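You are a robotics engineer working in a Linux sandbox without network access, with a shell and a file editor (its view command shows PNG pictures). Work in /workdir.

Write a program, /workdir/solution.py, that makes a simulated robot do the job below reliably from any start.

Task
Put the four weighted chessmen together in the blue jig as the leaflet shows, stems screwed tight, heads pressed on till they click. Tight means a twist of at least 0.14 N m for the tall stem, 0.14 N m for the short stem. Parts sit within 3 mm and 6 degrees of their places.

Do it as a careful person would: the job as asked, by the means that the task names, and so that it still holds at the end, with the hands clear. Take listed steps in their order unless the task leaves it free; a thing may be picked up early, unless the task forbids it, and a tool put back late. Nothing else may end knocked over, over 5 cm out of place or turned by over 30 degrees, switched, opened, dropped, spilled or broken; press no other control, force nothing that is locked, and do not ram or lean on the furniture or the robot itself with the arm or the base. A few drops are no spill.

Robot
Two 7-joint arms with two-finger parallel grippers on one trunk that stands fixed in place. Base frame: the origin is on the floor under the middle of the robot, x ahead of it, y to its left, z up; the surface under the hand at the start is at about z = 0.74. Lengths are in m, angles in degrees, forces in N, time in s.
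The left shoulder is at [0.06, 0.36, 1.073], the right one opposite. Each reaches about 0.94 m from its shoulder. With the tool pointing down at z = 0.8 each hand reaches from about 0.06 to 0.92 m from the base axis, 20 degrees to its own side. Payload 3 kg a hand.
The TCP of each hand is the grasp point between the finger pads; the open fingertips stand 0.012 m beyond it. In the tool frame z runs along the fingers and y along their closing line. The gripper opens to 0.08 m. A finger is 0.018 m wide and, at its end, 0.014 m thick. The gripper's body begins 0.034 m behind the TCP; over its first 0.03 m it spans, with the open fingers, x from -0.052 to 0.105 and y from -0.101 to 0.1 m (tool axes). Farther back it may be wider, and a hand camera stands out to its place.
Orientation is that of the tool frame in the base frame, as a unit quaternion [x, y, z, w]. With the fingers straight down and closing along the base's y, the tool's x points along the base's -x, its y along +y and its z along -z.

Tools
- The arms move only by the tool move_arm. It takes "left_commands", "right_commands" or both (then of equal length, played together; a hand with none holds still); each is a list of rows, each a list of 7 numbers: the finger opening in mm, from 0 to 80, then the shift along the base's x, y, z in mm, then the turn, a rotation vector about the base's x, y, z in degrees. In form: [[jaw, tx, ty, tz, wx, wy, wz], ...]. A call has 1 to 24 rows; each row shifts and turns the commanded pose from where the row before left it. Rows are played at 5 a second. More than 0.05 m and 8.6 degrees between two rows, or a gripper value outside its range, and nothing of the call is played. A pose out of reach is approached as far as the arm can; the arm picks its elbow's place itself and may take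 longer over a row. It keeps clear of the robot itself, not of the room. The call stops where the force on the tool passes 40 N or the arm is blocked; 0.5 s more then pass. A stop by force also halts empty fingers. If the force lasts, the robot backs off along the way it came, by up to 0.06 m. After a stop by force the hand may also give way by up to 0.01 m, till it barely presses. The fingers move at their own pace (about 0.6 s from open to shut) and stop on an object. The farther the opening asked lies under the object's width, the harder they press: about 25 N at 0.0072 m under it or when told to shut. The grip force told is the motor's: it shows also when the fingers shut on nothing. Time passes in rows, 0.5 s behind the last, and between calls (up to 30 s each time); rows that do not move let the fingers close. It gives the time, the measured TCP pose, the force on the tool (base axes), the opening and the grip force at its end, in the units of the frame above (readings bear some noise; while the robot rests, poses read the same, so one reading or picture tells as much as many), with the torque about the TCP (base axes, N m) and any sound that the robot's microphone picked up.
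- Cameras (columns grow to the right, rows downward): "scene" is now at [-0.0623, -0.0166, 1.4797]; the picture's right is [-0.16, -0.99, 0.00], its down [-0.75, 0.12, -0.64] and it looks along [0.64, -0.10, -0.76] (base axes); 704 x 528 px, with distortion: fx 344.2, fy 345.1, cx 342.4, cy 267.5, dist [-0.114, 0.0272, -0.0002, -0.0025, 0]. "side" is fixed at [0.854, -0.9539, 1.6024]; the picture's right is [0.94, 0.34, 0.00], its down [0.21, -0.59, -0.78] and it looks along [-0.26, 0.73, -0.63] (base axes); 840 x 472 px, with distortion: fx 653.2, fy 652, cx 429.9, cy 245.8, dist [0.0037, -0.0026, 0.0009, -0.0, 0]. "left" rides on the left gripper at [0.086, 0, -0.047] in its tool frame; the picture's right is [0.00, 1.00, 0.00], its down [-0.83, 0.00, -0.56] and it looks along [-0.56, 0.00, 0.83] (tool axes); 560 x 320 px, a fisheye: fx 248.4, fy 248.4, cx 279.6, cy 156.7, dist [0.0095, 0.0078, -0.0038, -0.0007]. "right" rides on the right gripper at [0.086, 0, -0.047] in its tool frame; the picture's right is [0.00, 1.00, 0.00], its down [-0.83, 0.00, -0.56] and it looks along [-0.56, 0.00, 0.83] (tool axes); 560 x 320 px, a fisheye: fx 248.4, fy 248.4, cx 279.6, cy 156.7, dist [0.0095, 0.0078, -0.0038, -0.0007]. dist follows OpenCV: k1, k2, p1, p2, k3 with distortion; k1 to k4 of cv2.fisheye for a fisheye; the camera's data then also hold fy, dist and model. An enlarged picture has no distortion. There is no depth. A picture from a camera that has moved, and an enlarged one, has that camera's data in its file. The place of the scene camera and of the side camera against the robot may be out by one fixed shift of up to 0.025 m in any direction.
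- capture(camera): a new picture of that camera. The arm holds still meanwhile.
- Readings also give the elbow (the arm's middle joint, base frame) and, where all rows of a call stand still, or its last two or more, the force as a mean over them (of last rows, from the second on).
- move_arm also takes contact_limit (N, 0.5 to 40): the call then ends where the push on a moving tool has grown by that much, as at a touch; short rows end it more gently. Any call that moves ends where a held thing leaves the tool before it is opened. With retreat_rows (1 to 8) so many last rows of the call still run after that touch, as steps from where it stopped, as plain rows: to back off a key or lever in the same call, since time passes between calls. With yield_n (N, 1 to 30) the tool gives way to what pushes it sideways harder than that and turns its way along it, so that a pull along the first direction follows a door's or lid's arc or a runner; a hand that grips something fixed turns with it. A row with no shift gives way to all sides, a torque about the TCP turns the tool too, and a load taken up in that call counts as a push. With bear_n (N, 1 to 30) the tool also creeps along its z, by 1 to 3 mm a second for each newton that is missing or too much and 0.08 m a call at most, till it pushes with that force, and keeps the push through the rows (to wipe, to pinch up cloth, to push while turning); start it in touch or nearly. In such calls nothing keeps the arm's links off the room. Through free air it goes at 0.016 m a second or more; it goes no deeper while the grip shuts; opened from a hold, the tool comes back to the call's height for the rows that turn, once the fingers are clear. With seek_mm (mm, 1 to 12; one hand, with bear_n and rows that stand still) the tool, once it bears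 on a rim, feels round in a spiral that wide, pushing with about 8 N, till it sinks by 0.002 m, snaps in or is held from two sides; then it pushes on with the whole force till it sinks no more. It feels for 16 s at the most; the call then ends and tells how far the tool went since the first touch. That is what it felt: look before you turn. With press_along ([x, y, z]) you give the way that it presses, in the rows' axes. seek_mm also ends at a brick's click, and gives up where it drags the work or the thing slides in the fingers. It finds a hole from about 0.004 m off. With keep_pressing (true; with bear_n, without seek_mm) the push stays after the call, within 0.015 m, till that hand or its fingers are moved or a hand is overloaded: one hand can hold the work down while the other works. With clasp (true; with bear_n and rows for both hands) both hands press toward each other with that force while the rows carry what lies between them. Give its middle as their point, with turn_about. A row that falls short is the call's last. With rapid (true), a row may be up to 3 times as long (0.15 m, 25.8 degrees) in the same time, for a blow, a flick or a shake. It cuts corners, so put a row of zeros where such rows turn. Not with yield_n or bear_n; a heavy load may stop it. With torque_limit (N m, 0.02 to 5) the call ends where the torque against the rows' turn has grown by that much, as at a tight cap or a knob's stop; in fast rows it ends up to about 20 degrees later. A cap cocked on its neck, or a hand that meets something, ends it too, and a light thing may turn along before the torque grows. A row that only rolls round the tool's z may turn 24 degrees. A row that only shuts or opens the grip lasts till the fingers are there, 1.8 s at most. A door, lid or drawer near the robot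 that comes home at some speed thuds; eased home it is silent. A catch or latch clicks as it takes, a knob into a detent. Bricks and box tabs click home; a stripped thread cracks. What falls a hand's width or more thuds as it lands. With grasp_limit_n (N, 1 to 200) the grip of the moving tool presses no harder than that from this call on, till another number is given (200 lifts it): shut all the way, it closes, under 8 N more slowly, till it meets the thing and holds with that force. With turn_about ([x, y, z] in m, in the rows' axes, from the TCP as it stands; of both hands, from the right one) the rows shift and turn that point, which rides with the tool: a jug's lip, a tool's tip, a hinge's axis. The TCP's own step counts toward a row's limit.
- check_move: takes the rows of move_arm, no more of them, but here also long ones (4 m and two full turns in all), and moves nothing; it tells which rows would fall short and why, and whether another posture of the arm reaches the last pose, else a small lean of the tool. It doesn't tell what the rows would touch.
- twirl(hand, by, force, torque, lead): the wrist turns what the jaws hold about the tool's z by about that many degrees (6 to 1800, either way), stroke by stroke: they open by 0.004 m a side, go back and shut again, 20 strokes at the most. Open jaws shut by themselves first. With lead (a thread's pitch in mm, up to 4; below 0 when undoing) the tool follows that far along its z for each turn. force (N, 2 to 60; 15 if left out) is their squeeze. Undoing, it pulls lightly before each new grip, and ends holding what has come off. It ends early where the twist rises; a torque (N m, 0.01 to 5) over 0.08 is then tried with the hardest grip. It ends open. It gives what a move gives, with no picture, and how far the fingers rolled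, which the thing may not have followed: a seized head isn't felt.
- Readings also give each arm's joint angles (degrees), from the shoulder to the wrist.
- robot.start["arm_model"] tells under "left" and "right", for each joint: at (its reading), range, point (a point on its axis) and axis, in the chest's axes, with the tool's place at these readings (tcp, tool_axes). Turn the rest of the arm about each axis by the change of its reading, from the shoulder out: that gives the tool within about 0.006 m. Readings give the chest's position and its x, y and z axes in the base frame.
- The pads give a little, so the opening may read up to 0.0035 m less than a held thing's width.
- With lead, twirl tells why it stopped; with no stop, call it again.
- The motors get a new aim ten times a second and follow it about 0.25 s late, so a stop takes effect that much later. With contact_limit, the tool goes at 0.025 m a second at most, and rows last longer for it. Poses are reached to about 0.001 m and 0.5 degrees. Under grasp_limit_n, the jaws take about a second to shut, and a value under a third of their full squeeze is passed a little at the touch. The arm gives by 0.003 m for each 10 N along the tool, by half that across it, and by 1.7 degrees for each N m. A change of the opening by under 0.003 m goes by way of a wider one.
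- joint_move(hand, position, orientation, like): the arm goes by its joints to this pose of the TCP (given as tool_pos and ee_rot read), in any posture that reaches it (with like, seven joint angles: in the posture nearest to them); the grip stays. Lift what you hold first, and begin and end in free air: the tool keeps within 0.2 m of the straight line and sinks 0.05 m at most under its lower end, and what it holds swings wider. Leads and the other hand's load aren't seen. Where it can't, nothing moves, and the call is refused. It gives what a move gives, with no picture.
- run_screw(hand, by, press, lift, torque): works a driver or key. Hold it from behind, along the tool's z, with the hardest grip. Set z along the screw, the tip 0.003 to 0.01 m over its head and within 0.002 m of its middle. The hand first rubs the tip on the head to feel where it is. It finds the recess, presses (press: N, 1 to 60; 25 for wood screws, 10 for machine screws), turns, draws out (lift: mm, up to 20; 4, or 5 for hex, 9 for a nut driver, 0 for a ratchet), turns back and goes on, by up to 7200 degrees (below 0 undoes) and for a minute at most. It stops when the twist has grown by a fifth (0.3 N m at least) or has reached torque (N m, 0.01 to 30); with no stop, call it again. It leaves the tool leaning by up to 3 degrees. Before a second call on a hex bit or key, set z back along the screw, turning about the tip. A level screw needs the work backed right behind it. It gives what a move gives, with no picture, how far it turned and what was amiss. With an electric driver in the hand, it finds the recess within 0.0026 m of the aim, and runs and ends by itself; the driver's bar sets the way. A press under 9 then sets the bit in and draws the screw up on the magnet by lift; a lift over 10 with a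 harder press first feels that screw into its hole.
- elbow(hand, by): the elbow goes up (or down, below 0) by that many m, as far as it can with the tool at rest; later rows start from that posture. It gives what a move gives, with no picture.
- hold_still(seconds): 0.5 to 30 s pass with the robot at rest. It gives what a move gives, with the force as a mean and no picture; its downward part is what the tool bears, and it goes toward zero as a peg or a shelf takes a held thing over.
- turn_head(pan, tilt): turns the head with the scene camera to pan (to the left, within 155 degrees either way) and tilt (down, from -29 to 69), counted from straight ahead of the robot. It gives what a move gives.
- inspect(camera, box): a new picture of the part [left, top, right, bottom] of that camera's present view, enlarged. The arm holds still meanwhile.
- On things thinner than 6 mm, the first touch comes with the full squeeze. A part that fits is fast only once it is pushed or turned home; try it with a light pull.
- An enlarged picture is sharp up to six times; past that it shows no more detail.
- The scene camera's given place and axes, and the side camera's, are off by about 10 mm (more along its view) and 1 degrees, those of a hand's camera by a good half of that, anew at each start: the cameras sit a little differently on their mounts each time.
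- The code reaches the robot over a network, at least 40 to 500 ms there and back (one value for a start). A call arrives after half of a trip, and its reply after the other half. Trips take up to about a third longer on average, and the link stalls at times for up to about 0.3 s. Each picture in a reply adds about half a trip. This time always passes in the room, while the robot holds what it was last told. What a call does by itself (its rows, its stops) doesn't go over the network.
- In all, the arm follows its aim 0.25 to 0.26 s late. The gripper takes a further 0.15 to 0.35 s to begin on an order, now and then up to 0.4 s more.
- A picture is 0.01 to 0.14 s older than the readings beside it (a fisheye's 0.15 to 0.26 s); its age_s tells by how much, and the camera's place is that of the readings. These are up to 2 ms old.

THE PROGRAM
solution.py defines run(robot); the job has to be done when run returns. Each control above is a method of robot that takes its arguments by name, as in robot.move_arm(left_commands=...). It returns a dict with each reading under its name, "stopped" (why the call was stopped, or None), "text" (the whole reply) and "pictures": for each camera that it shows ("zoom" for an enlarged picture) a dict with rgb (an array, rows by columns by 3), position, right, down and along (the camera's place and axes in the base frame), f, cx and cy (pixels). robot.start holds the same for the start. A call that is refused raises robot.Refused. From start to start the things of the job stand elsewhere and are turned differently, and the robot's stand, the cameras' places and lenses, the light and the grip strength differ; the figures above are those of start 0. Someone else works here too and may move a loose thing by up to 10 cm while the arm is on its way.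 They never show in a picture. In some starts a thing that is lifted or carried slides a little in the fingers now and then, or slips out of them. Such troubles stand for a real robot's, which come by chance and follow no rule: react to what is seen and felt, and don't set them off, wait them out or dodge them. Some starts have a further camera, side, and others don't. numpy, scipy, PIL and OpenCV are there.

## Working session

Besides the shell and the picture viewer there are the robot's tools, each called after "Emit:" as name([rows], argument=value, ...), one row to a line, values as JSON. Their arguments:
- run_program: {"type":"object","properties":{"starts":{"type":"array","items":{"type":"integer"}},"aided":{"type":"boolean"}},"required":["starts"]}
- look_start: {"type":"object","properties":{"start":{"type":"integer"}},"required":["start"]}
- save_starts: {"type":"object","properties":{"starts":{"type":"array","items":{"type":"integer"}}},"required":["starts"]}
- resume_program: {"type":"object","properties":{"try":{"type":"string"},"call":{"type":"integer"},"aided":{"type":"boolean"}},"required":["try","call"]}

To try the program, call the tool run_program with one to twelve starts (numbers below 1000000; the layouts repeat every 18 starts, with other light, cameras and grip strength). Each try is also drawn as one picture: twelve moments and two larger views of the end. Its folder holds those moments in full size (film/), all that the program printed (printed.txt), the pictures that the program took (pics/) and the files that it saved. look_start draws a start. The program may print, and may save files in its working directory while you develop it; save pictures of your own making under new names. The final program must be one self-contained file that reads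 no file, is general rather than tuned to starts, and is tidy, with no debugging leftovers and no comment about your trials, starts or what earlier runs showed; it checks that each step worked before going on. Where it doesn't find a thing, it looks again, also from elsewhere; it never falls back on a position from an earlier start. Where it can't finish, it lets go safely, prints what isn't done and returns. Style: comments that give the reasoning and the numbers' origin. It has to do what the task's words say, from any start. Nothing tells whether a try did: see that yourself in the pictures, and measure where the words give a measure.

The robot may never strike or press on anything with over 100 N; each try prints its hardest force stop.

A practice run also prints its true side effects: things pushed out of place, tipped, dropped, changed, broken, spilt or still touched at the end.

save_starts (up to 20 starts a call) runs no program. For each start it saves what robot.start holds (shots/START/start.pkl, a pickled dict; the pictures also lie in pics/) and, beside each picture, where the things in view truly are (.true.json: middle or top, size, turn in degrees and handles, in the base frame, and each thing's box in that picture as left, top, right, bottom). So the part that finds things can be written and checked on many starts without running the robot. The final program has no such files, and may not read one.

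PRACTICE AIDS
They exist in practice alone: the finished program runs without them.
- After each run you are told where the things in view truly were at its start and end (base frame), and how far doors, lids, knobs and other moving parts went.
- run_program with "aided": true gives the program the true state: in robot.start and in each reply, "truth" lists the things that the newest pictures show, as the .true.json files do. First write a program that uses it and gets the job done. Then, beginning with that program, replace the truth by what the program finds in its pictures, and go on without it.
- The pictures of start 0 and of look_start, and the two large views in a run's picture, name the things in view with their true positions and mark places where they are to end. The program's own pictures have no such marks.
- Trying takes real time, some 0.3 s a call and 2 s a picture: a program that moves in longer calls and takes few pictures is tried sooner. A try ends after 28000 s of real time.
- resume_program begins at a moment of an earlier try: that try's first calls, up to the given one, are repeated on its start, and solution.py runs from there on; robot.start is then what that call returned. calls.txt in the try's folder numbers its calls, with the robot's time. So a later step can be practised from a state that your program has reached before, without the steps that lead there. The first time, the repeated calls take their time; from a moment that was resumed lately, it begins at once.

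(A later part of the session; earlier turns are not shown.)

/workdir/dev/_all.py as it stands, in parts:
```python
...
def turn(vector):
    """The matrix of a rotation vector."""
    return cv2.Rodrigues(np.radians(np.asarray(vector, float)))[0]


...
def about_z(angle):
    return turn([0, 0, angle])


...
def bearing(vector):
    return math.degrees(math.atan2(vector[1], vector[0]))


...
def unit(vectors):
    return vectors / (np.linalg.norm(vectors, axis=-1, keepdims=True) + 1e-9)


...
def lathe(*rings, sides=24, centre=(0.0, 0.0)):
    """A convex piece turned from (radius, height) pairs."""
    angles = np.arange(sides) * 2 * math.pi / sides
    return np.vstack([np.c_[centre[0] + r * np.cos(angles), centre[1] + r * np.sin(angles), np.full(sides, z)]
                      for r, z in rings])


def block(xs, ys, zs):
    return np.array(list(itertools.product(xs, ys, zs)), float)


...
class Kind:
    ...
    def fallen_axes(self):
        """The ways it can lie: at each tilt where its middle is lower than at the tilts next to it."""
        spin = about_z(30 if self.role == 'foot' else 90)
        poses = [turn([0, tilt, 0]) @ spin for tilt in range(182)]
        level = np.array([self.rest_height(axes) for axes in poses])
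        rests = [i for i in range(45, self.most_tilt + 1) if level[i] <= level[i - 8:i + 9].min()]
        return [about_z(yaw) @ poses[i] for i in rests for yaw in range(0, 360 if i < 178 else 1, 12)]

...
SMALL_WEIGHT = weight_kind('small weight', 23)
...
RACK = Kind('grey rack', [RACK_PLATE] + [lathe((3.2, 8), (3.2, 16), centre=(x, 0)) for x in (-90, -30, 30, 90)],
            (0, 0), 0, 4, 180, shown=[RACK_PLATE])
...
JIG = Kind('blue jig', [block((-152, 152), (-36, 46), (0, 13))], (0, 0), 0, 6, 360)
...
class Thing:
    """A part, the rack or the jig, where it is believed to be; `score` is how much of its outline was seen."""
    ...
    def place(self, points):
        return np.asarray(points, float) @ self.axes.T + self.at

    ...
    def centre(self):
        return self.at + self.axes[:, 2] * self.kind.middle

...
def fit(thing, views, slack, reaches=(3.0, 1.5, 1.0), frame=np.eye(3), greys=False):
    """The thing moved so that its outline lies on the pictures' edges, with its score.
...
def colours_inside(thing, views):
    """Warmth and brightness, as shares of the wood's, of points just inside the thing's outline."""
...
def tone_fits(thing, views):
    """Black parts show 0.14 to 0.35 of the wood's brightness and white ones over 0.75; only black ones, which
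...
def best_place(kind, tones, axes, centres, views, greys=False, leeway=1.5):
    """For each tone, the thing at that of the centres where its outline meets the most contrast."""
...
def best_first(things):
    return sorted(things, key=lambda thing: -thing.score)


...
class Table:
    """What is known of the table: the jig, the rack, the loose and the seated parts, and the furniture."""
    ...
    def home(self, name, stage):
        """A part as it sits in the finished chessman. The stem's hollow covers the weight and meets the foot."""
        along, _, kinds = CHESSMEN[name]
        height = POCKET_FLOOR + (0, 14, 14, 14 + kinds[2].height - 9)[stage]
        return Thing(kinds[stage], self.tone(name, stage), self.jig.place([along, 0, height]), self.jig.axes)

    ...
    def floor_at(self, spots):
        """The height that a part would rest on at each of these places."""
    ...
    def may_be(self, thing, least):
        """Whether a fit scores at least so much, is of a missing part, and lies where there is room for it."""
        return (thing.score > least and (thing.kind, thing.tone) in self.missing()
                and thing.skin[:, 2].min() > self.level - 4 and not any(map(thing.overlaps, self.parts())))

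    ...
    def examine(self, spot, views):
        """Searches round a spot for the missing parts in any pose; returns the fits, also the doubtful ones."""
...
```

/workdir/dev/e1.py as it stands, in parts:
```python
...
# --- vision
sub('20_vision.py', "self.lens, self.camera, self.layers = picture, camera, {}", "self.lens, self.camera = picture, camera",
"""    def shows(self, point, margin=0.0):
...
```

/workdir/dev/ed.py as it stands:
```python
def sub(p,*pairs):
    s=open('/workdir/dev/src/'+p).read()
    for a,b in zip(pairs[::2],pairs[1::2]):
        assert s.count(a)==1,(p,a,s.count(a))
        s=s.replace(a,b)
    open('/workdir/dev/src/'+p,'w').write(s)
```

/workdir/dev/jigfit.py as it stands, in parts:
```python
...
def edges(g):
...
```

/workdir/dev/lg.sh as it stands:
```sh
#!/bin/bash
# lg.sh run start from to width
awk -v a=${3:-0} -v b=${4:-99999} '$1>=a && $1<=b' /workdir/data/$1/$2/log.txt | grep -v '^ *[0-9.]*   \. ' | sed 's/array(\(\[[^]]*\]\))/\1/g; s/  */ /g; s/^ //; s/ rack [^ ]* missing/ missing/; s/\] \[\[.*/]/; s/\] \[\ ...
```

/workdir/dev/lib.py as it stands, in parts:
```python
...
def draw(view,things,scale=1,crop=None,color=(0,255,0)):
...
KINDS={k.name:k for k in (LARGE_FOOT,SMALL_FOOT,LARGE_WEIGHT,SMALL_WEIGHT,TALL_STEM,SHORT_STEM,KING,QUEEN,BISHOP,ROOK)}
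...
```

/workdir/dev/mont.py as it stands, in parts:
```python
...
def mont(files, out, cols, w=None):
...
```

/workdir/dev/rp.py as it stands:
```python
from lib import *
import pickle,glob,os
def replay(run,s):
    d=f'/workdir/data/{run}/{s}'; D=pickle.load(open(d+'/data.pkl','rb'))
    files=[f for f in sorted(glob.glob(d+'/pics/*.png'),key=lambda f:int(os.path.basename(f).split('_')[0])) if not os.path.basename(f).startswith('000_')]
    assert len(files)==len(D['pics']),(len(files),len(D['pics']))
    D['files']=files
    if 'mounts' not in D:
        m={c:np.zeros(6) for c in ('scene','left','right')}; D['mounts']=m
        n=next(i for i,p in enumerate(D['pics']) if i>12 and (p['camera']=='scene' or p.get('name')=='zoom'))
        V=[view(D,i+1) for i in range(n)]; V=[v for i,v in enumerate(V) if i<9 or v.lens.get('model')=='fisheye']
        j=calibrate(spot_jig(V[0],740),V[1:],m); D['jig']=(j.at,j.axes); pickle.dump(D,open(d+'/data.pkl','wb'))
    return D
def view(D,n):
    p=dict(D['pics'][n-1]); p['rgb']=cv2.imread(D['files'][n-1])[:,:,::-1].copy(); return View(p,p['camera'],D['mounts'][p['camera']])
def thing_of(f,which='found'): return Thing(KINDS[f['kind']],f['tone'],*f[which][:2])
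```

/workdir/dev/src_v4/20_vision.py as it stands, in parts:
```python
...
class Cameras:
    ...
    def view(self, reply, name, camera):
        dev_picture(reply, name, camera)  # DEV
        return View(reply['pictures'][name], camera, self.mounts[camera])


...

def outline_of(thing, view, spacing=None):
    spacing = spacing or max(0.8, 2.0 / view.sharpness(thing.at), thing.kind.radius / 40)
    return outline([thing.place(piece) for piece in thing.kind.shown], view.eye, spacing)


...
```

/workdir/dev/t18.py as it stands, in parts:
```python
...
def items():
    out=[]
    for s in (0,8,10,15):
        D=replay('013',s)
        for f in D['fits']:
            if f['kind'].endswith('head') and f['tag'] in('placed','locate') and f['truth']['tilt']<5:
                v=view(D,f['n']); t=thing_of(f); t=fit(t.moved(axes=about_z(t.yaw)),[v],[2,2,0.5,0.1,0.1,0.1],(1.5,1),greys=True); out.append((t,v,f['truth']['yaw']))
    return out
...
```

View /tmp/m.png

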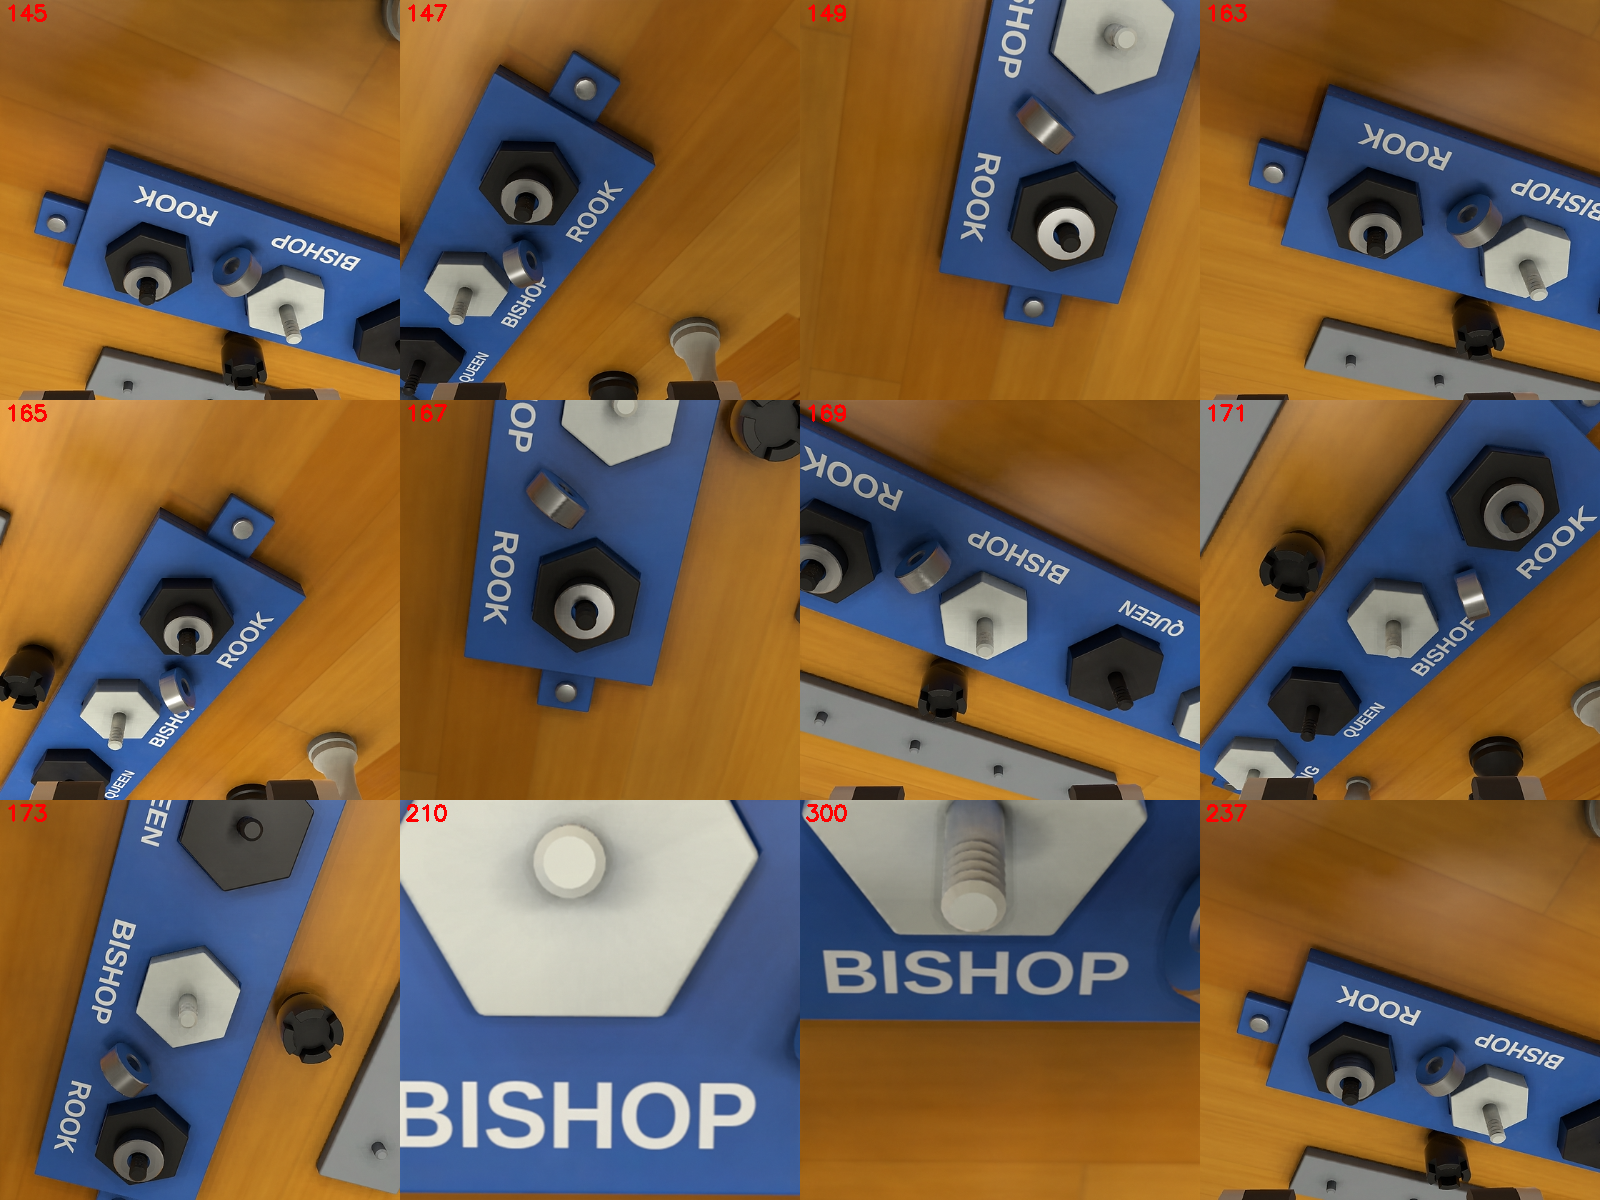

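```bash
cd /workdir/dev; cat t33.py | cut -c1-260; cd ..; dev/lg.sh 017 7 716 1165 200 | grep -v 'at home\|touched\|gripped' | head -40; echo; dev/lg.sh 017 9 458 1066 200 | grep -v 'at home\|touched\|gripped'| head -50
```

```text
# replays the surveys after drops of run 016
from rp import *
import time,re
np.set_printoptions(suppress=True,precision=1,linewidth=200)
CASES={ # start, survey's first picture, seated parts
 'a':('13',1,0),'b':('13',99,0),'c':('3',120,1),'d':('3',200,1),'e':('7',41,0),'f':('7',191,2),'g':('9',99,2),'h':('9',193,2),
 'i':('6',96,8),'j':('6',188,8),'k':('11',99,8),'l':('14',165,8),'m':('14',1,0)}
def case(key,run='016'):
    s,n0,seated=CASES[key]; D=replay(run,s)
    V=[view(D,n) for n in range(1,38) if not (14<n<24 or n>28)]
    W=Table(Thing(JIG,'blue',*D['jig'])); W.map_furniture(V[1:],V[0])
    for i in range(seated): name=list(CHESSMEN)[i%4]; W.seated[name].append(W.home(name,i//4))
    views=V[1:] if n0==1 else [view(D,n) for n in range(n0+1,n0+19)]
    ex=[]
    for l in open(f'/workdir/data/{run}/{s}/log.txt'):
        m=re.match(r' *[\d.]+ examined \[([^\]]*)\] pic (\d+) (\d)',l)
        if m and n0<int(m[2])<(n0+18+6*12+(20 if n0==1 else 0)):
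            n,c=int(m[2]),int(m[3])
            if ex and n-2*c!=ex[-1][1][-1]: break
            if c: ex.append((np.array(m[1].split(),float),[n-2*k for k in range(c)][::-1]))
    return D,W,views,ex
def confirm(f,views,W):
    return np.mean([fit(f,[v],[1,1,1,0.5,0.5,0.5],(1.5,1),greys=W.among_greys(f.centre)).score for v in views])
if __name__=='__main__':
  for key in sys.argv[1]:
    D,W,views,ex=case(key); fits=W.take_stock(views); print(key,CASES[key],[(k.name,t) for k,t in W.missing()])
    print('  stock',' '.join(f'{f.score:.2f}/{confirm(f,best_views(views,f.centre),W):.2f}' for f in sorted(W.loose,key=lambda f:f.score)[:4]),'| rest',' '.join(f'{f.kind.name[:7]}{f.centre[:2].round()}{f.score:.2f}/{confirm(f,best_views(views,f.centre),W):.2f
    loose=list(W.loose)
    for spot,ns in ex[:3]:
        near=[view(D,n) for n in ns]; W.loose=list(loose); t=time.time(); F=W.examine(spot,near+views); W.loose=list(loose)
        F=[f for f in best_first(F) if W.may_be(f,0)]
        print('  ',spot,'%.0fs'%(time.time()-t),' | '.join(f'{f.kind.name} {f.centre.round()} {f.tilt:.0f} {f.score:.2f}/{confirm(f,near,W):.2f}' for f in F[:3]),flush=True)
716.0 DROP black large foot [97.3 47.9 47.1]
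719.8 TROUBLE queen 0 injected drop
777.9 stock 13 weakest [] missing [('large foot', 'black')]
849.9 examined [497. 113.9] pic 170 3 black large foot [496.4 114.4 762. ] tilt 134 score 0.61 true-found [ 0.2 0.4 -1.7] tilt 135
849.9 stock 14 weakest ['black large foot [501. 112. 768.] 134 0.61'] missing []
849.9 move black large foot [501.4 111.6 767.5] left [493.6 116. 768.3 330.8 8. ] None tilt 133.89 cost 48.0 to [408. 120. 764.1] 90.0
890.6 locate black large foot pic 173 score 0.81 moved [ 1. 0.2 -0.7] [-2.7 0.7 -3.3] true-found [-0.7 0.2 -1. ] yaw 6 tilt 135
907.2 in hand black large foot pic 175 score 0.6 moved [0. 0. 0.] [0. 0. 0.] true-found [-1.2 1.1 -1.2] yaw 2 tilt 91
914.9 move black large foot [409.2 120.1 765.1] left [399.4 126.9 773.4 325.4 8. ] None tilt 90.0 cost 48.0 to [408. 120. 741.1] 0.0
949.2 locate black large foot pic 178 score 0.89 moved [-0.6 0.2 -1.7] [ 2.8 -3.5 -0.5] true-found [-0.6 1.1 -0.4] yaw -2 tilt 90
975.0 in hand black large foot pic 180 score 0.93 moved [0. 0. 0.] [0. 0. 0.] true-found [-1.4 1.1 0.4] yaw 0 tilt 38
989.3 move black large foot [415.8 116.7 741.1] left [ 415.8 116.7 760.3 -119.8 0. ] None tilt 0.0 cost 0.0 to [593.1 38. 749.1] 0.0
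997.8 locate black large foot pic 183 score 0.04 moved [-0.9 -0.7 0. ] [-0. 0. 3.5] true-found [-11.9 11.1 -1.1] yaw -3 tilt 0
997.8 TROUBLE queen 0 the black large foot is not where it was seen
1056.4 stock 13 weakest [] missing [('large foot', 'black')]
1101.5 examined [402.3 126.3] pic 208 3 black large foot [401.9 126.3 749.1] tilt 0 score 0.58 true-found [ 1.1 0.7 -1.1] tilt 0
1101.5 stock 14 weakest ['black large foot [402. 126. 741.] 0 0.58'] missing []
1101.5 move black large foot [401.9 126.3 741.1] left [401.9 126.3 760.3 301.1 0. ] None tilt 0.13 cost 0.0 to [593.1 38. 749.1] 0.0
1120.7 locate black large foot pic 211 score 0.76 moved [ 0.9 -0.6 -0.1] [0. 0. 0.] true-found [ 0.1 1.3 -1. ] yaw 0 tilt 0
1136.8 in hand black large foot pic 213 score 0.88 moved [0. 0. 0.] [0. 0. 0.] true-found [-0.9 0.6 -1.5] yaw 0 tilt 0
1158.1 sought to 0.11 [ 1.4 -0.1]
1163.9 RESULT ok black large foot 2 474
1163.9 move white large foot [568. 464.5 741.1] left [568. 464.5 760.3 286.2 0. ] None tilt 0.08 cost 0.0 to [593.3 114. 749.1] 0.0

458.0 DROP black large foot [ 13.6 -41.2 38. ]
462.2 TROUBLE queen 0 injected drop
514.9 stock 12 weakest [] missing [('rook head', 'black'), ('large foot', 'black')]
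555.9 examined [661.9 3.6] pic 122 3 black rook head [661.9 3.6 755. ] tilt 0 score 0.57 true-found [ 0.1 0.4 -1. ] tilt 0
555.9 stock 13 weakest ['black rook head [662. 4. 741.] 0 0.50'] missing [('large foot', 'black')]
593.3 examined [671.3 -42.3] pic 128 3 black rook head [661.9 3.6 755. ] tilt 0 score 0.57 true-found [ 0.1 0.4 -1. ] tilt 0
593.3 stock 14 weakest ['black rook head [662. 4. 741.] 0 0.50', 'black large foot [664. -45. 768.] 116 0.51'] missing []
593.3 move black rook head [661.8 3.8 741. ] right [661.5 1.6 770.7 444.3 16. ] (np.float64(22.0), 0, 8) tilt 0.14 cost 246.0 to [432. 24. 741.] 0.0
645.2 locate black rook head pic 131 score 0.64 moved [-0.7 1.4 0. ] [ 0. 0. -0.8] true-found [ 1. -1.2 -1. ] yaw 0 tilt 0
660.0 in hand black rook head pic 133 score 0.58 moved [0. 0. 0.] [0. 0. 0.] true-found [-0.3 -1.3 -0.8] yaw 0 tilt 1
720.5 stock 13 weakest [] missing [('large foot', 'black')]
757.1 examined [560.8 -87.8] pic 158 3 white bishop head [514.7 -71.7 757. ] tilt 0 score 0.81 true-found [ 0.3 -0.3 -1. ] tilt 0
829.4 examined [674.4 -28.3] pic 170 3 black large foot [671. -41.7 764.4] tilt 116 score 0.57 true-found [ 0.7 -0.7 -1.4] tilt 118
829.4 stock 14 weakest ['black large foot [665. -45. 768.] 116 0.57'] missing []
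829.4 move black large foot [664.5 -44.7 768. ] left [673.3 -40.6 771.6 204.8 0. ] None tilt 116.4 cost 45.69 to [456. 120. 764.] 90.0
871.8 locate black large foot pic 173 score 0.62 moved [-0.3 -1.9 -0.8] [ 1. 2.1 -2.3] true-found [ 1. 1.1 -0.6] yaw 4 tilt 118
887.4 in hand black large foot pic 175 score 0.67 moved [0. 0. 0.] [0. 0. 0.] true-found [-1.2 0.6 -0.6] yaw 0 tilt 90
895.0 move black large foot [456.5 119.9 764.6] left [446.3 126.1 772.9 328.8 8. ] None tilt 90.0 cost 48.0 to [456. 120. 741.] 0.0
928.4 locate black large foot pic 178 score 0.91 moved [-0.9 0.3 -1.5] [ 1.8 -2.5 0.1] true-found [-0.1 -0. -0.1] yaw -2 tilt 90
945.3 in hand black large foot pic 180 score 0.92 moved [0. 0. 0.] [0. 0. 0.] true-found [-1.4 0.9 -0.6] yaw 0 tilt 38
954.0 move black large foot [464.9 114.5 741. ] left [ 464.9 114.5 760.2 -119.8 0. ] None tilt 0.0 cost 0.0 to [593.3 -11.4 749. ] 0.0
961.5 locate black large foot pic 183 score 0.02 moved [-1.2 0.4 0. ] [-0. 0. 0.2] true-found [-14.7 9.1 -1. ] yaw 0 tilt 0
961.5 TROUBLE queen 0 the black large foot is not where it was seen
1014.7 stock 14 weakest ['black large foot [448. 124. 741.] 0 0.61'] missing []
1014.7 move black large foot [448.5 124.3 741. ] right [448.5 124.3 760.2 60.3 0. ] None tilt 0.03 cost 0.0 to [593.3 -11.4 749. ] 0.0
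1037.8 locate black large foot pic 205 score 0.91 moved [-0.5 2. -0.1] [-0.1 0.1 -0. ] true-found [ 1. -2.3 -0.9] yaw 0 tilt 0
1051.3 in hand black large foot pic 207 score 0.7 moved [0. 0.4 3.2] [ 0. -0. -0.] true-found [ 0.5 -2. -1.1] yaw 0 tilt 3
1061.3 sought to 0.22 [0.5 0.7]
1065.7 RESULT ok black large foot 2 633
1065.7 move white large foot [810.4 270.3 741. ] left [810.5 270.3 760.2 255. 0. ] None tilt 0.09 cost 66.13 to [593.4 64.6 749. ] 0.0
```

```bash
cd /workdir; dev/lg.sh 017 13 632 1700 180 | grep -v 'at home\|touched\|gripped\|in hand'| head -60;  dev/lg.sh 017 3 2522 3320 180 | grep -v 'at home\|touched\|gripped\|in hand'| head -30
```

```text
632.6 DROP steel small weight [-138. 8.1 53. ]
637.1 TROUBLE rook 1 injected drop
710.6 stock 11 weakest [] missing [('rook head', 'black')]
744.8 examined [ 517.8 -208.1] pic 121 3 black rook head [ 517.8 -208.1 754.8] tilt 0 score 0.59 true-found [ 0.2 -0.9 -0.8] tilt 0
744.8 stock 12 weakest ['black rook head [ 517. -208. 741.] 0 0.53'] missing []
744.8 move steel small weight [ 599.5 -280. 740.8] right [ 600.3 -279.2 756. 45. -8. ] None tilt 0.01 cost 48.0 to [ 648. -264. 740.8] 0.0
761.9 locate steel small weight pic 124 score 0.87 moved [-0.1 0.6 -0. ] [-0. 0. -0.] true-found [ 0.6 -1.7 -0.8] yaw -30 tilt 0
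790.9 move steel small weight [ 648.4 -263.1 740.8] right [ 648.4 -263.1 754.8 0. 0. ] None tilt 0.0 cost 0.0 to [ 593.7 -163. 762.8] 0.0
798.2 locate steel small weight pic 129 score 0.86 moved [-1.2 0.7 -0. ] [-0. 0. -0.] true-found [ 0.8 -1.5 -0.8] yaw -30 tilt 0
844.8 sought to 0.2 [ 0.2 -2.4]
852.0 RESULT ok steel small weight 1 256
852.0 move steel small weight [692.6 305.8 740.8] left [692.6 305.8 754.8 285. 0. ] None tilt 0.02 cost 40.0 to [593.7 -87. 762.8] 0.0
868.8 locate steel small weight pic 136 score 0.91 moved [ 1.1 -0.8 -0. ] [0. 0. 0.] true-found [ 0.4 -0. -0.8] yaw -137 tilt 0
891.5 DROP steel small weight [ 5.5 34.2 53. ]
895.8 TROUBLE bishop 1 injected drop
966.9 stock 10 weakest [] missing [('small weight', 'steel')]
1002.7 examined [560.4 -47.3] pic 161 3 steel small weight [560.1 -46.9 758.8] tilt 0 score 0.54 true-found [-0.1 -1.1 -0.8] tilt 0
1002.7 stock 11 weakest ['steel small weight [560. -47. 754.] 0 0.54'] missing []
1002.7 move steel small weight [560.1 -46.9 753.8] right [556.8 -46.9 770.6 180. -26. ] None tilt 0.02 cost 556.0 to [408. 48. 740.8] 0.0
1025.6 locate steel small weight pic 164 score 0.71 moved [-0.4 -0.6 0. ] [ 0. 0. -0.] true-found [ 0.4 -0.5 -0.8] yaw -139 tilt 0
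1025.6 move white king head [504.3 -3.8 740.8] right [504.3 -3.8 765.8 7.5 0. ] None tilt 0.01 cost 0.0 to [408. 24. 740.8] 0.0
1055.9 locate white king head pic 167 score 0.83 moved [ 0.3 0.5 -0. ] [-0. -0.1 9.3] true-found [ 0.4 -1.7 -0.8] yaw 3 tilt 0
1089.9 move steel small weight [559.6 -47.5 753.8] right [555.7 -47.5 770.8 180. -32. ] None tilt 0.0 cost 592.0 to [504. 0. 740.8] 0.0
1111.3 locate steel small weight pic 172 score 0.62 moved [ 0.4 -0.3 -0. ] [ 0. -0. -0.] true-found [ 0. -0.2 -0.8] yaw -139 tilt 0
1146.7 move steel small weight [503.6 0.8 740.8] right [503.6 0.8 754.8 30. 0. ] None tilt 0.0 cost 0.0 to [593.7 -87. 762.8] 0.0
1163.9 locate steel small weight pic 177 score 0.95 moved [ 0.2 1.4 -0. ] [-0. 0. 0.] true-found [ 0.2 -2.2 -0.8] yaw -137 tilt 0
1217.6 RESULT ok steel small weight 1 366
1217.6 move steel large weight [695.6 127.1 740.8] left [695.6 127.1 754.8 0. 0. ] None tilt 0.01 cost 40.0 to [593.6 -11. 762.8] 0.0
1236.9 locate steel large weight pic 184 score 0.93 moved [ 0.6 -0.1 0. ] [ 0. -0. -0.] true-found [-0.2 -1. -0.8] yaw 154 tilt 0
1255.5 DROP steel large weight [ 64.8 -30.8 54.2]
1259.8 TROUBLE queen 1 injected drop
1334.0 stock 9 weakest ['black rook head [ 518. -208. 741.] 0 0.62'] missing [('large weight', 'steel')]
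1376.6 examined [673.4 20.2] pic 209 3 steel large weight [673.3 20.5 745.8] tilt 0 score 0.68 true-found [ 0.7 -1.5 -0.8] tilt 180
1376.6 stock 10 weakest ['black rook head [ 518. -208. 741.] 0 0.62'] missing []
1376.6 move steel large weight [673.3 20.5 740.8] left [673.3 20.5 754.8 -0. 0. ] None tilt 0.11 cost 400.0 to [593.6 -11. 762.8] 0.0
1389.9 locate steel large weight pic 212 score 0.95 moved [ 0.6 -0.1 -0. ] [ 0. -0. 0.] true-found [ 0.1 -1.3 -0.8] yaw 4 tilt 180
1442.9 RESULT ok steel large weight 1 225
1442.9 move steel large weight [412. 265.5 740.8] left [412. 265.5 754.8 285. 0. ] None tilt 0.02 cost 0.0 to [593.6 65. 762.8] 0.0
1455.3 locate steel large weight pic 219 score 0.94 moved [ 0.5 -0.8 -0. ] [-0. -0. 0.] true-found [-0.5 -0.7 -0.8] yaw 153 tilt 0
1481.2 DROP steel large weight [153.5 -7.2 32.7]
1485.7 TROUBLE king 1 injected drop
1557.7 stock 8 weakest ['black rook head [ 518. -208. 741.] 0 0.60'] missing [('large weight', 'steel')]
1597.2 examined [606.9 135.6] pic 244 3 steel large weight [609.6 137.8 748.7] tilt 12 score 0.54 true-found [ 0.4 -0.8 -0.7] tilt 166
1597.2 stock 9 weakest ['black rook head [ 518. -208. 741.] 0 0.60', 'steel large weight [609. 137. 744.] 12 0.54'] missing []
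1597.2 move steel large weight [609.5 136.8 743.8] left [609.6 138.2 757.6 240.7 0. ] None tilt 12.34 cost 50.0 to [672. 216. 740.8] 0.0
1609.4 locate steel large weight pic 247 score 0.87 moved [ 0.7 -1. -0.2] [-2.5 -0.7 -0. ] true-found [-0.3 0.2 -0.5] yaw 110 tilt 166
1638.7 move steel large weight [672.8 216.6 740.8] left [672.8 216.6 754.8 299.9 0. ] None tilt 0.0 cost 0.0 to [593.6 65. 762.8] 0.0
1645.4 locate steel large weight pic 252 score 0.93 moved [ 0.1 0.3 -0. ] [0. 0. 0.]
1691.7 RESULT ok steel large weight 1 249
2522.0 DROP steel large weight [163.4 -0.8 39.2]
2526.0 TROUBLE king 1 injected drop
2584.9 stock 8 weakest [] missing [('large weight', 'steel')]
2626.7 examined [560. 60.] pic 565 3 white bishop head [512.6 64.6 756.8] tilt 0 score 0.82 true-found [ 0.4 -0.6 -0.8] tilt 0
2737.3 examined [594.1 -11.1] pic 589 3 steel large weight [595.2 -11.3 767.8] tilt 0 score 0.70 true-found [-0.2 -0.7 -0.8] tilt 180
2826.8 examined [594.3 -87.1] pic 609 3 black rook head [649. -84.4 754.8] tilt 0 score 0.66 true-found [-0. -0.6 -0.8] tilt 0
2850.2 examined [706.4 -76.9] pic 615 3 black rook head [649. -84.4 754.8] tilt 0 score 0.66 true-found [-0. -0.6 -0.8] tilt 0
2908.7 stock 9 weakest ['steel large weight [577. -21. 786.] 97 0.36'] missing []
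2908.7 move steel large weight [576.7 -21.2 786.3] left [582.9 -17. 792.9 214.5 8. ] None tilt 97.2 cost 88.0 to [480. 192. 740.8] 0.0
2955.2 locate steel large weight pic 630 score 0.33 moved [-1.8 -2. 0. ] [-2.1 2.3 -6.2] true-found [ 16. 8.4 -18.7] yaw -25 tilt 180
2955.2 TROUBLE king 1 the steel large weight is not where it was seen
3012.3 stock 8 weakest [] missing [('large weight', 'steel')]
3092.2 examined [594.1 -11.1] pic 667 3 steel large weight [595.3 -11.4 767.8] tilt 0 score 0.69 true-found [-0.3 -0.6 -0.8] tilt 180
3113.7 examined [ 630.4 -336.2] pic 673 3 black short stem [ 601.8 -320.1 762.8] tilt 0 score 0.87 true-found [-0.8 -0.9 -1.3] tilt 0
3172.3 examined [594.3 -87.1] pic 685 3 black rook head [649.2 -84.5 754.8] tilt 0 score 0.63 true-found [-0.2 -0.5 -0.8] tilt 0
3253.7 examined [706. -78.] pic 703 3 black rook head [649.2 -84.5 754.8] tilt 0 score 0.63 true-found [-0.2 -0.5 -0.8] tilt 0
3314.2 TROUBLE king 1 no steel large weight is to be seen
```

```bash
cd /workdir/dev; python3 - <<'E'
from ed import sub
sub('20_vision.py',
'''def outline_of(thing, view, spacing=None):
''','''def rim_outline(weight, eye):
    """On its edge a weight mirrors the table in its faces; then it is the rim that shows, between its two edges."""
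    rim = lathe((weight.kind.radius, 0), (weight.kind.radius, weight.kind.height), sides=72)
    points, outward, axis = weight.place(rim), unit(rim * [1, 1, 0]) @ weight.axes.T, weight.axes[:, 2]
    normals = unit(np.cross(np.cross(axis, outward), points - eye))
    normals *= np.sign(normals @ axis * (rim[:, 2] - weight.kind.middle))[:, None]
    facing = (outward * unit(eye - points)).sum(1)
    seen = facing > 0.3 * facing.max()
    return points[seen], normals[seen]


def outline_of(thing, view, spacing=None):
    if thing.kind.role == 'weight' and 60 < thing.tilt < 120:
        return rim_outline(thing, view.eye)
''')
E
cat > t39.py <<'E'
from rp import *
import time,re
np.set_printoptions(suppress=True,precision=1,linewidth=200)
def setup(run,s,ti):
    D=replay(run,s); T=D['tables'][ti]
    W=Table(Thing(JIG,'blue',*T['jig'])); W.rack=T['rack'] and Thing(RACK,'steel',*T['rack']); W.built_over=T['built']; W.furniture=T['furn']
    W.loose=[Thing(KINDS[k],t,a,x,0.7) for k,t,a,x in T['loose']]
    for name,n in T['seated'].items(): W.seated[name]=[W.home(name,i) for i in range(n)]
    return D,W
if __name__=='__main__':
    run,s=sys.argv[1:3]; D=replay(run,s)
    for e in D['exams']:
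        if e['n'] not in map(int,sys.argv[3:]): continue
        D,W=setup(run,s,e['table']); near=[view(D,e['n']-2*k) for k in range(e['count'])]
        n0=max(i+1 for i,p in enumerate(D['pics'][:e['n']]) if p['camera']=='scene' and p.get('model'))
        views=[view(D,n) for n in range(n0+1,n0+19)]
        loose=list(W.loose); t=time.time(); F=W.examine(e['spot'],near+views); acc=W.loose[len(loose):]; W.loose=loose
        F=[f for f in best_first(F) if W.may_be(f,0)]
        print(e['n'],e['spot'],'%.0fs'%(time.time()-t),' | '.join(f'{f.kind.name} {f.centre} {f.tilt:.0f} {f.score:.2f}' for f in F[:4]),'accepted',len(acc),flush=True)
        if F: mont([draw(v,F[:1],1.4) for v in near],f'/tmp/e{e["n"]}.png',3)
E
export OMP_NUM_THREADS=1; grep examined ../data/017/3/log.txt | awk '{print $0}' | cut -c1-50 | head -14; python3 t39.py 017 3 149 167 173 161 179 185 589 609
```

```text
 785.7 examined [ 561.5 -160.8] pic 149 3 steel sm
 807.7 examined [561.7 -86.6] pic 155 3 steel smal
 835.1 examined [560.  60.] pic 161 3 white bishop
 863.1 examined [ 594.4 -163.1] pic 167 3 steel sm
 885.2 examined [594.3 -87.1] pic 173 3 black rook
 907.2 examined [594.1 -11.1] pic 179 3 steel smal
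 928.5 examined [ 706.7 -134.3] pic 185 3 steel sm
 950.2 examined [706.3 -77.8] pic 191 3 black rook
 958.0 examined [ 868.5 -516.1] pic 193 1 steel sm
 979.9 examined [706.1 -21.2] pic 199 3 steel smal
 988.5 examined [ 846.3 -550.4] pic 201 1 steel sm
1017.8 examined [593.9  64.9] pic 207 3 steel smal
1145.8 examined [562. -87.] pic 235 3 steel small 
1166.9 examined [ 562. -162.] pic 241 3 steel smal
149 [ 561.5 -160.8] 5s small weight [ 592.2 -162.6  782.6] 40 0.30 | small weight [ 587.5 -162.8  776.1] 16 0.28 | small weight [ 580.7 -167.3  779.8] 80 0.28 | small weight [ 588.9 -168.5  781.5] 58 0.26 accepted 0
161 [560.  60.] 5s small weight [561.1  67.3 769.2] 55 0.38 | small weight [560.1  68.7 765.7] 49 0.35 | small weight [559.3  64.7 761.8] 92 0.33 | small weight [559.2  64.6 761.9] 88 0.32 accepted 0
167 [ 594.4 -163.1] 3s small weight [ 594.7 -164.7  778.2] 47 0.29 | small weight [ 592.8 -160.5  779.7] 29 0.27 | small weight [ 591.6 -163.1  781.5] 48 0.26 | small weight [ 590.6 -163.6  784.3] 54 0.26 accepted 0
173 [594.3 -87.1] 4s small weight [565.  -88.9 769.5] 61 0.39 | small weight [589.  -87.7 775.1] 103 0.29 | small weight [589.1 -87.7 775.1] 77 0.28 | small weight [589.5 -86.2 783.4] 48 0.23 accepted 0
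179 [594.1 -11.1] 3s small weight [604.3 -10.7 774.1] 41 0.31 | small weight [603.8  -3.8 770.4] 51 0.29 | small weight [555.4 -12.3 765.4] 88 0.28 | small weight [555.4 -12.3 765.4] 91 0.28 accepted 0
185 [ 706.7 -134.3] 3s small weight [ 720.5 -147.5  754.5] 51 0.29 | small weight [ 720.6 -147.6  754.5] 51 0.29 | small weight [ 720.6 -147.8  754.4] 51 0.29 | small weight [ 720.5 -147.5  754.6] 52 0.28 accepted 0
589 [594.1 -11.1] 8s large weight [595.3 -11.1 780. ] 51 0.33 | large weight [585.4 -18.6 782.9] 110 0.28 | large weight [585.5 -18.6 782.7] 70 0.27 | small weight [593.  -15.2 782.6] 53 0.26 accepted 0
609 [594.3 -87.1] 9s small weight [ 578.1 -124.9  765.4] 92 0.53 | small weight [ 578.1 -124.9  765.4] 88 0.53 | small weight [565.4 -86.8 769.3] 61 0.37 | small weight [588.  -89.9 777.8] 48 0.24 accepted 1
```

```bash
cd /workdir/dev; export OMP_NUM_THREADS=1; cat > t40.py <<'E'
from t39 import *
D=replay('017','3')
for e in D['exams']:
    if e['n'] not in (149,155,167,173): continue
    D,W=setup('017','3',e['table']); near=[view(D,e['n']-2*k) for k in range(e['count'])]
    c=np.array([577.5,-125,765.3]); best=[]
    for h in range(0,180,6):
        ax=about_z(h)@turn([0,90,0]); t=Thing(SMALL_WEIGHT,'steel',c-ax[:,2]*5,ax)
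        g=best_place(SMALL_WEIGHT,['steel'],ax,c+block([-2,0,2],[-2,0,2],[0]),near,greys=True,leeway=3)[0]
        best.append(g)
    g=best_first(best)[0]; f=fit(g,near,[3, 3, 3, 10, 10, 15], (6, 4, 2.5, 1.5, 1),greys=True); f2=fit(g,near,[3, 3, 3, 10, 10, 15], (6, 4, 2.5, 1.5, 1),greys=False)
    print(e['n'],round(g.score,2),bearing(g.axes[:,2]),f.centre,f.tilt,round(f.score,2),round(f2.score,2),tone_fits(f,near),np.median(colours_inside(f,near),axis=1)*10)
    sp=e['spot']+block(np.arange(-40,41,4),np.arange(-40,41,4),[0])[:,:2]
    G=[best_place(SMALL_WEIGHT,['steel'],ax,np.c_[sp,W.floor_at(sp)+11.5],near,greys=True,leeway=3)[0] for ax in SMALL_WEIGHT.fallen_axes()]
    print([(x.centre.round(),round(x.score,2)) for x in best_first(G)[:6]])
    if e['n']==173: mont([draw(v,[f],1,(f.centre,25)) for v in near],'/tmp/m.png',3,500)
E
python3 t40.py
```

```text
149 0.74 48.00000000000001 [ 576.6 -124.4  766.3] 92.90814350460451 0.7 0.62 True [0.9 6.9]
[(array([ 593., -165.,  774.]), np.float64(0.89)), (array([ 593., -165.,  774.]), np.float64(0.89)), (array([ 593., -165.,  774.]), np.float64(0.85)), (array([ 593., -165.,  774.]), np.float64(0.85)), (array([ 593., -165.,  774.]), np.float64(0.84)), (array([ 593., -165.,  774.]), np.float64(0.84))]
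155 0.76 59.99999999999999 [ 577.6 -123.9  766. ] 89.49361270743925 0.58 0.63 True [0.9 6.3]
[(array([598., -87., 774.]), np.float64(0.77)), (array([598., -87., 774.]), np.float64(0.77)), (array([598., -87., 774.]), np.float64(0.76)), (array([598., -87., 774.]), np.float64(0.76)), (array([594., -91., 774.]), np.float64(0.76)), (array([594., -91., 774.]), np.float64(0.76))]
167 0.74 59.99999999999999 [ 576.4 -124.6  766.7] 96.19910351066089 0.56 0.53 True [0.9 6.7]
[(array([ 594., -163.,  774.]), np.float64(0.89)), (array([ 594., -163.,  774.]), np.float64(0.89)), (array([ 594., -163.,  774.]), np.float64(0.89)), (array([ 594., -163.,  774.]), np.float64(0.89)), (array([ 594., -163.,  774.]), np.float64(0.87)), (array([ 594., -163.,  774.]), np.float64(0.87))]
173 0.68 59.99999999999999 [ 577.2 -124.3  766.1] 90.89364455814484 0.67 0.65 True [1.1 6.2]
[(array([594., -91., 774.]), np.float64(0.8)), (array([594., -91., 774.]), np.float64(0.8)), (array([594., -91., 774.]), np.float64(0.76)), (array([594., -91., 774.]), np.float64(0.76)), (array([594., -87., 774.]), np.float64(0.75)), (array([594., -87., 774.]), np.float64(0.75))]
```

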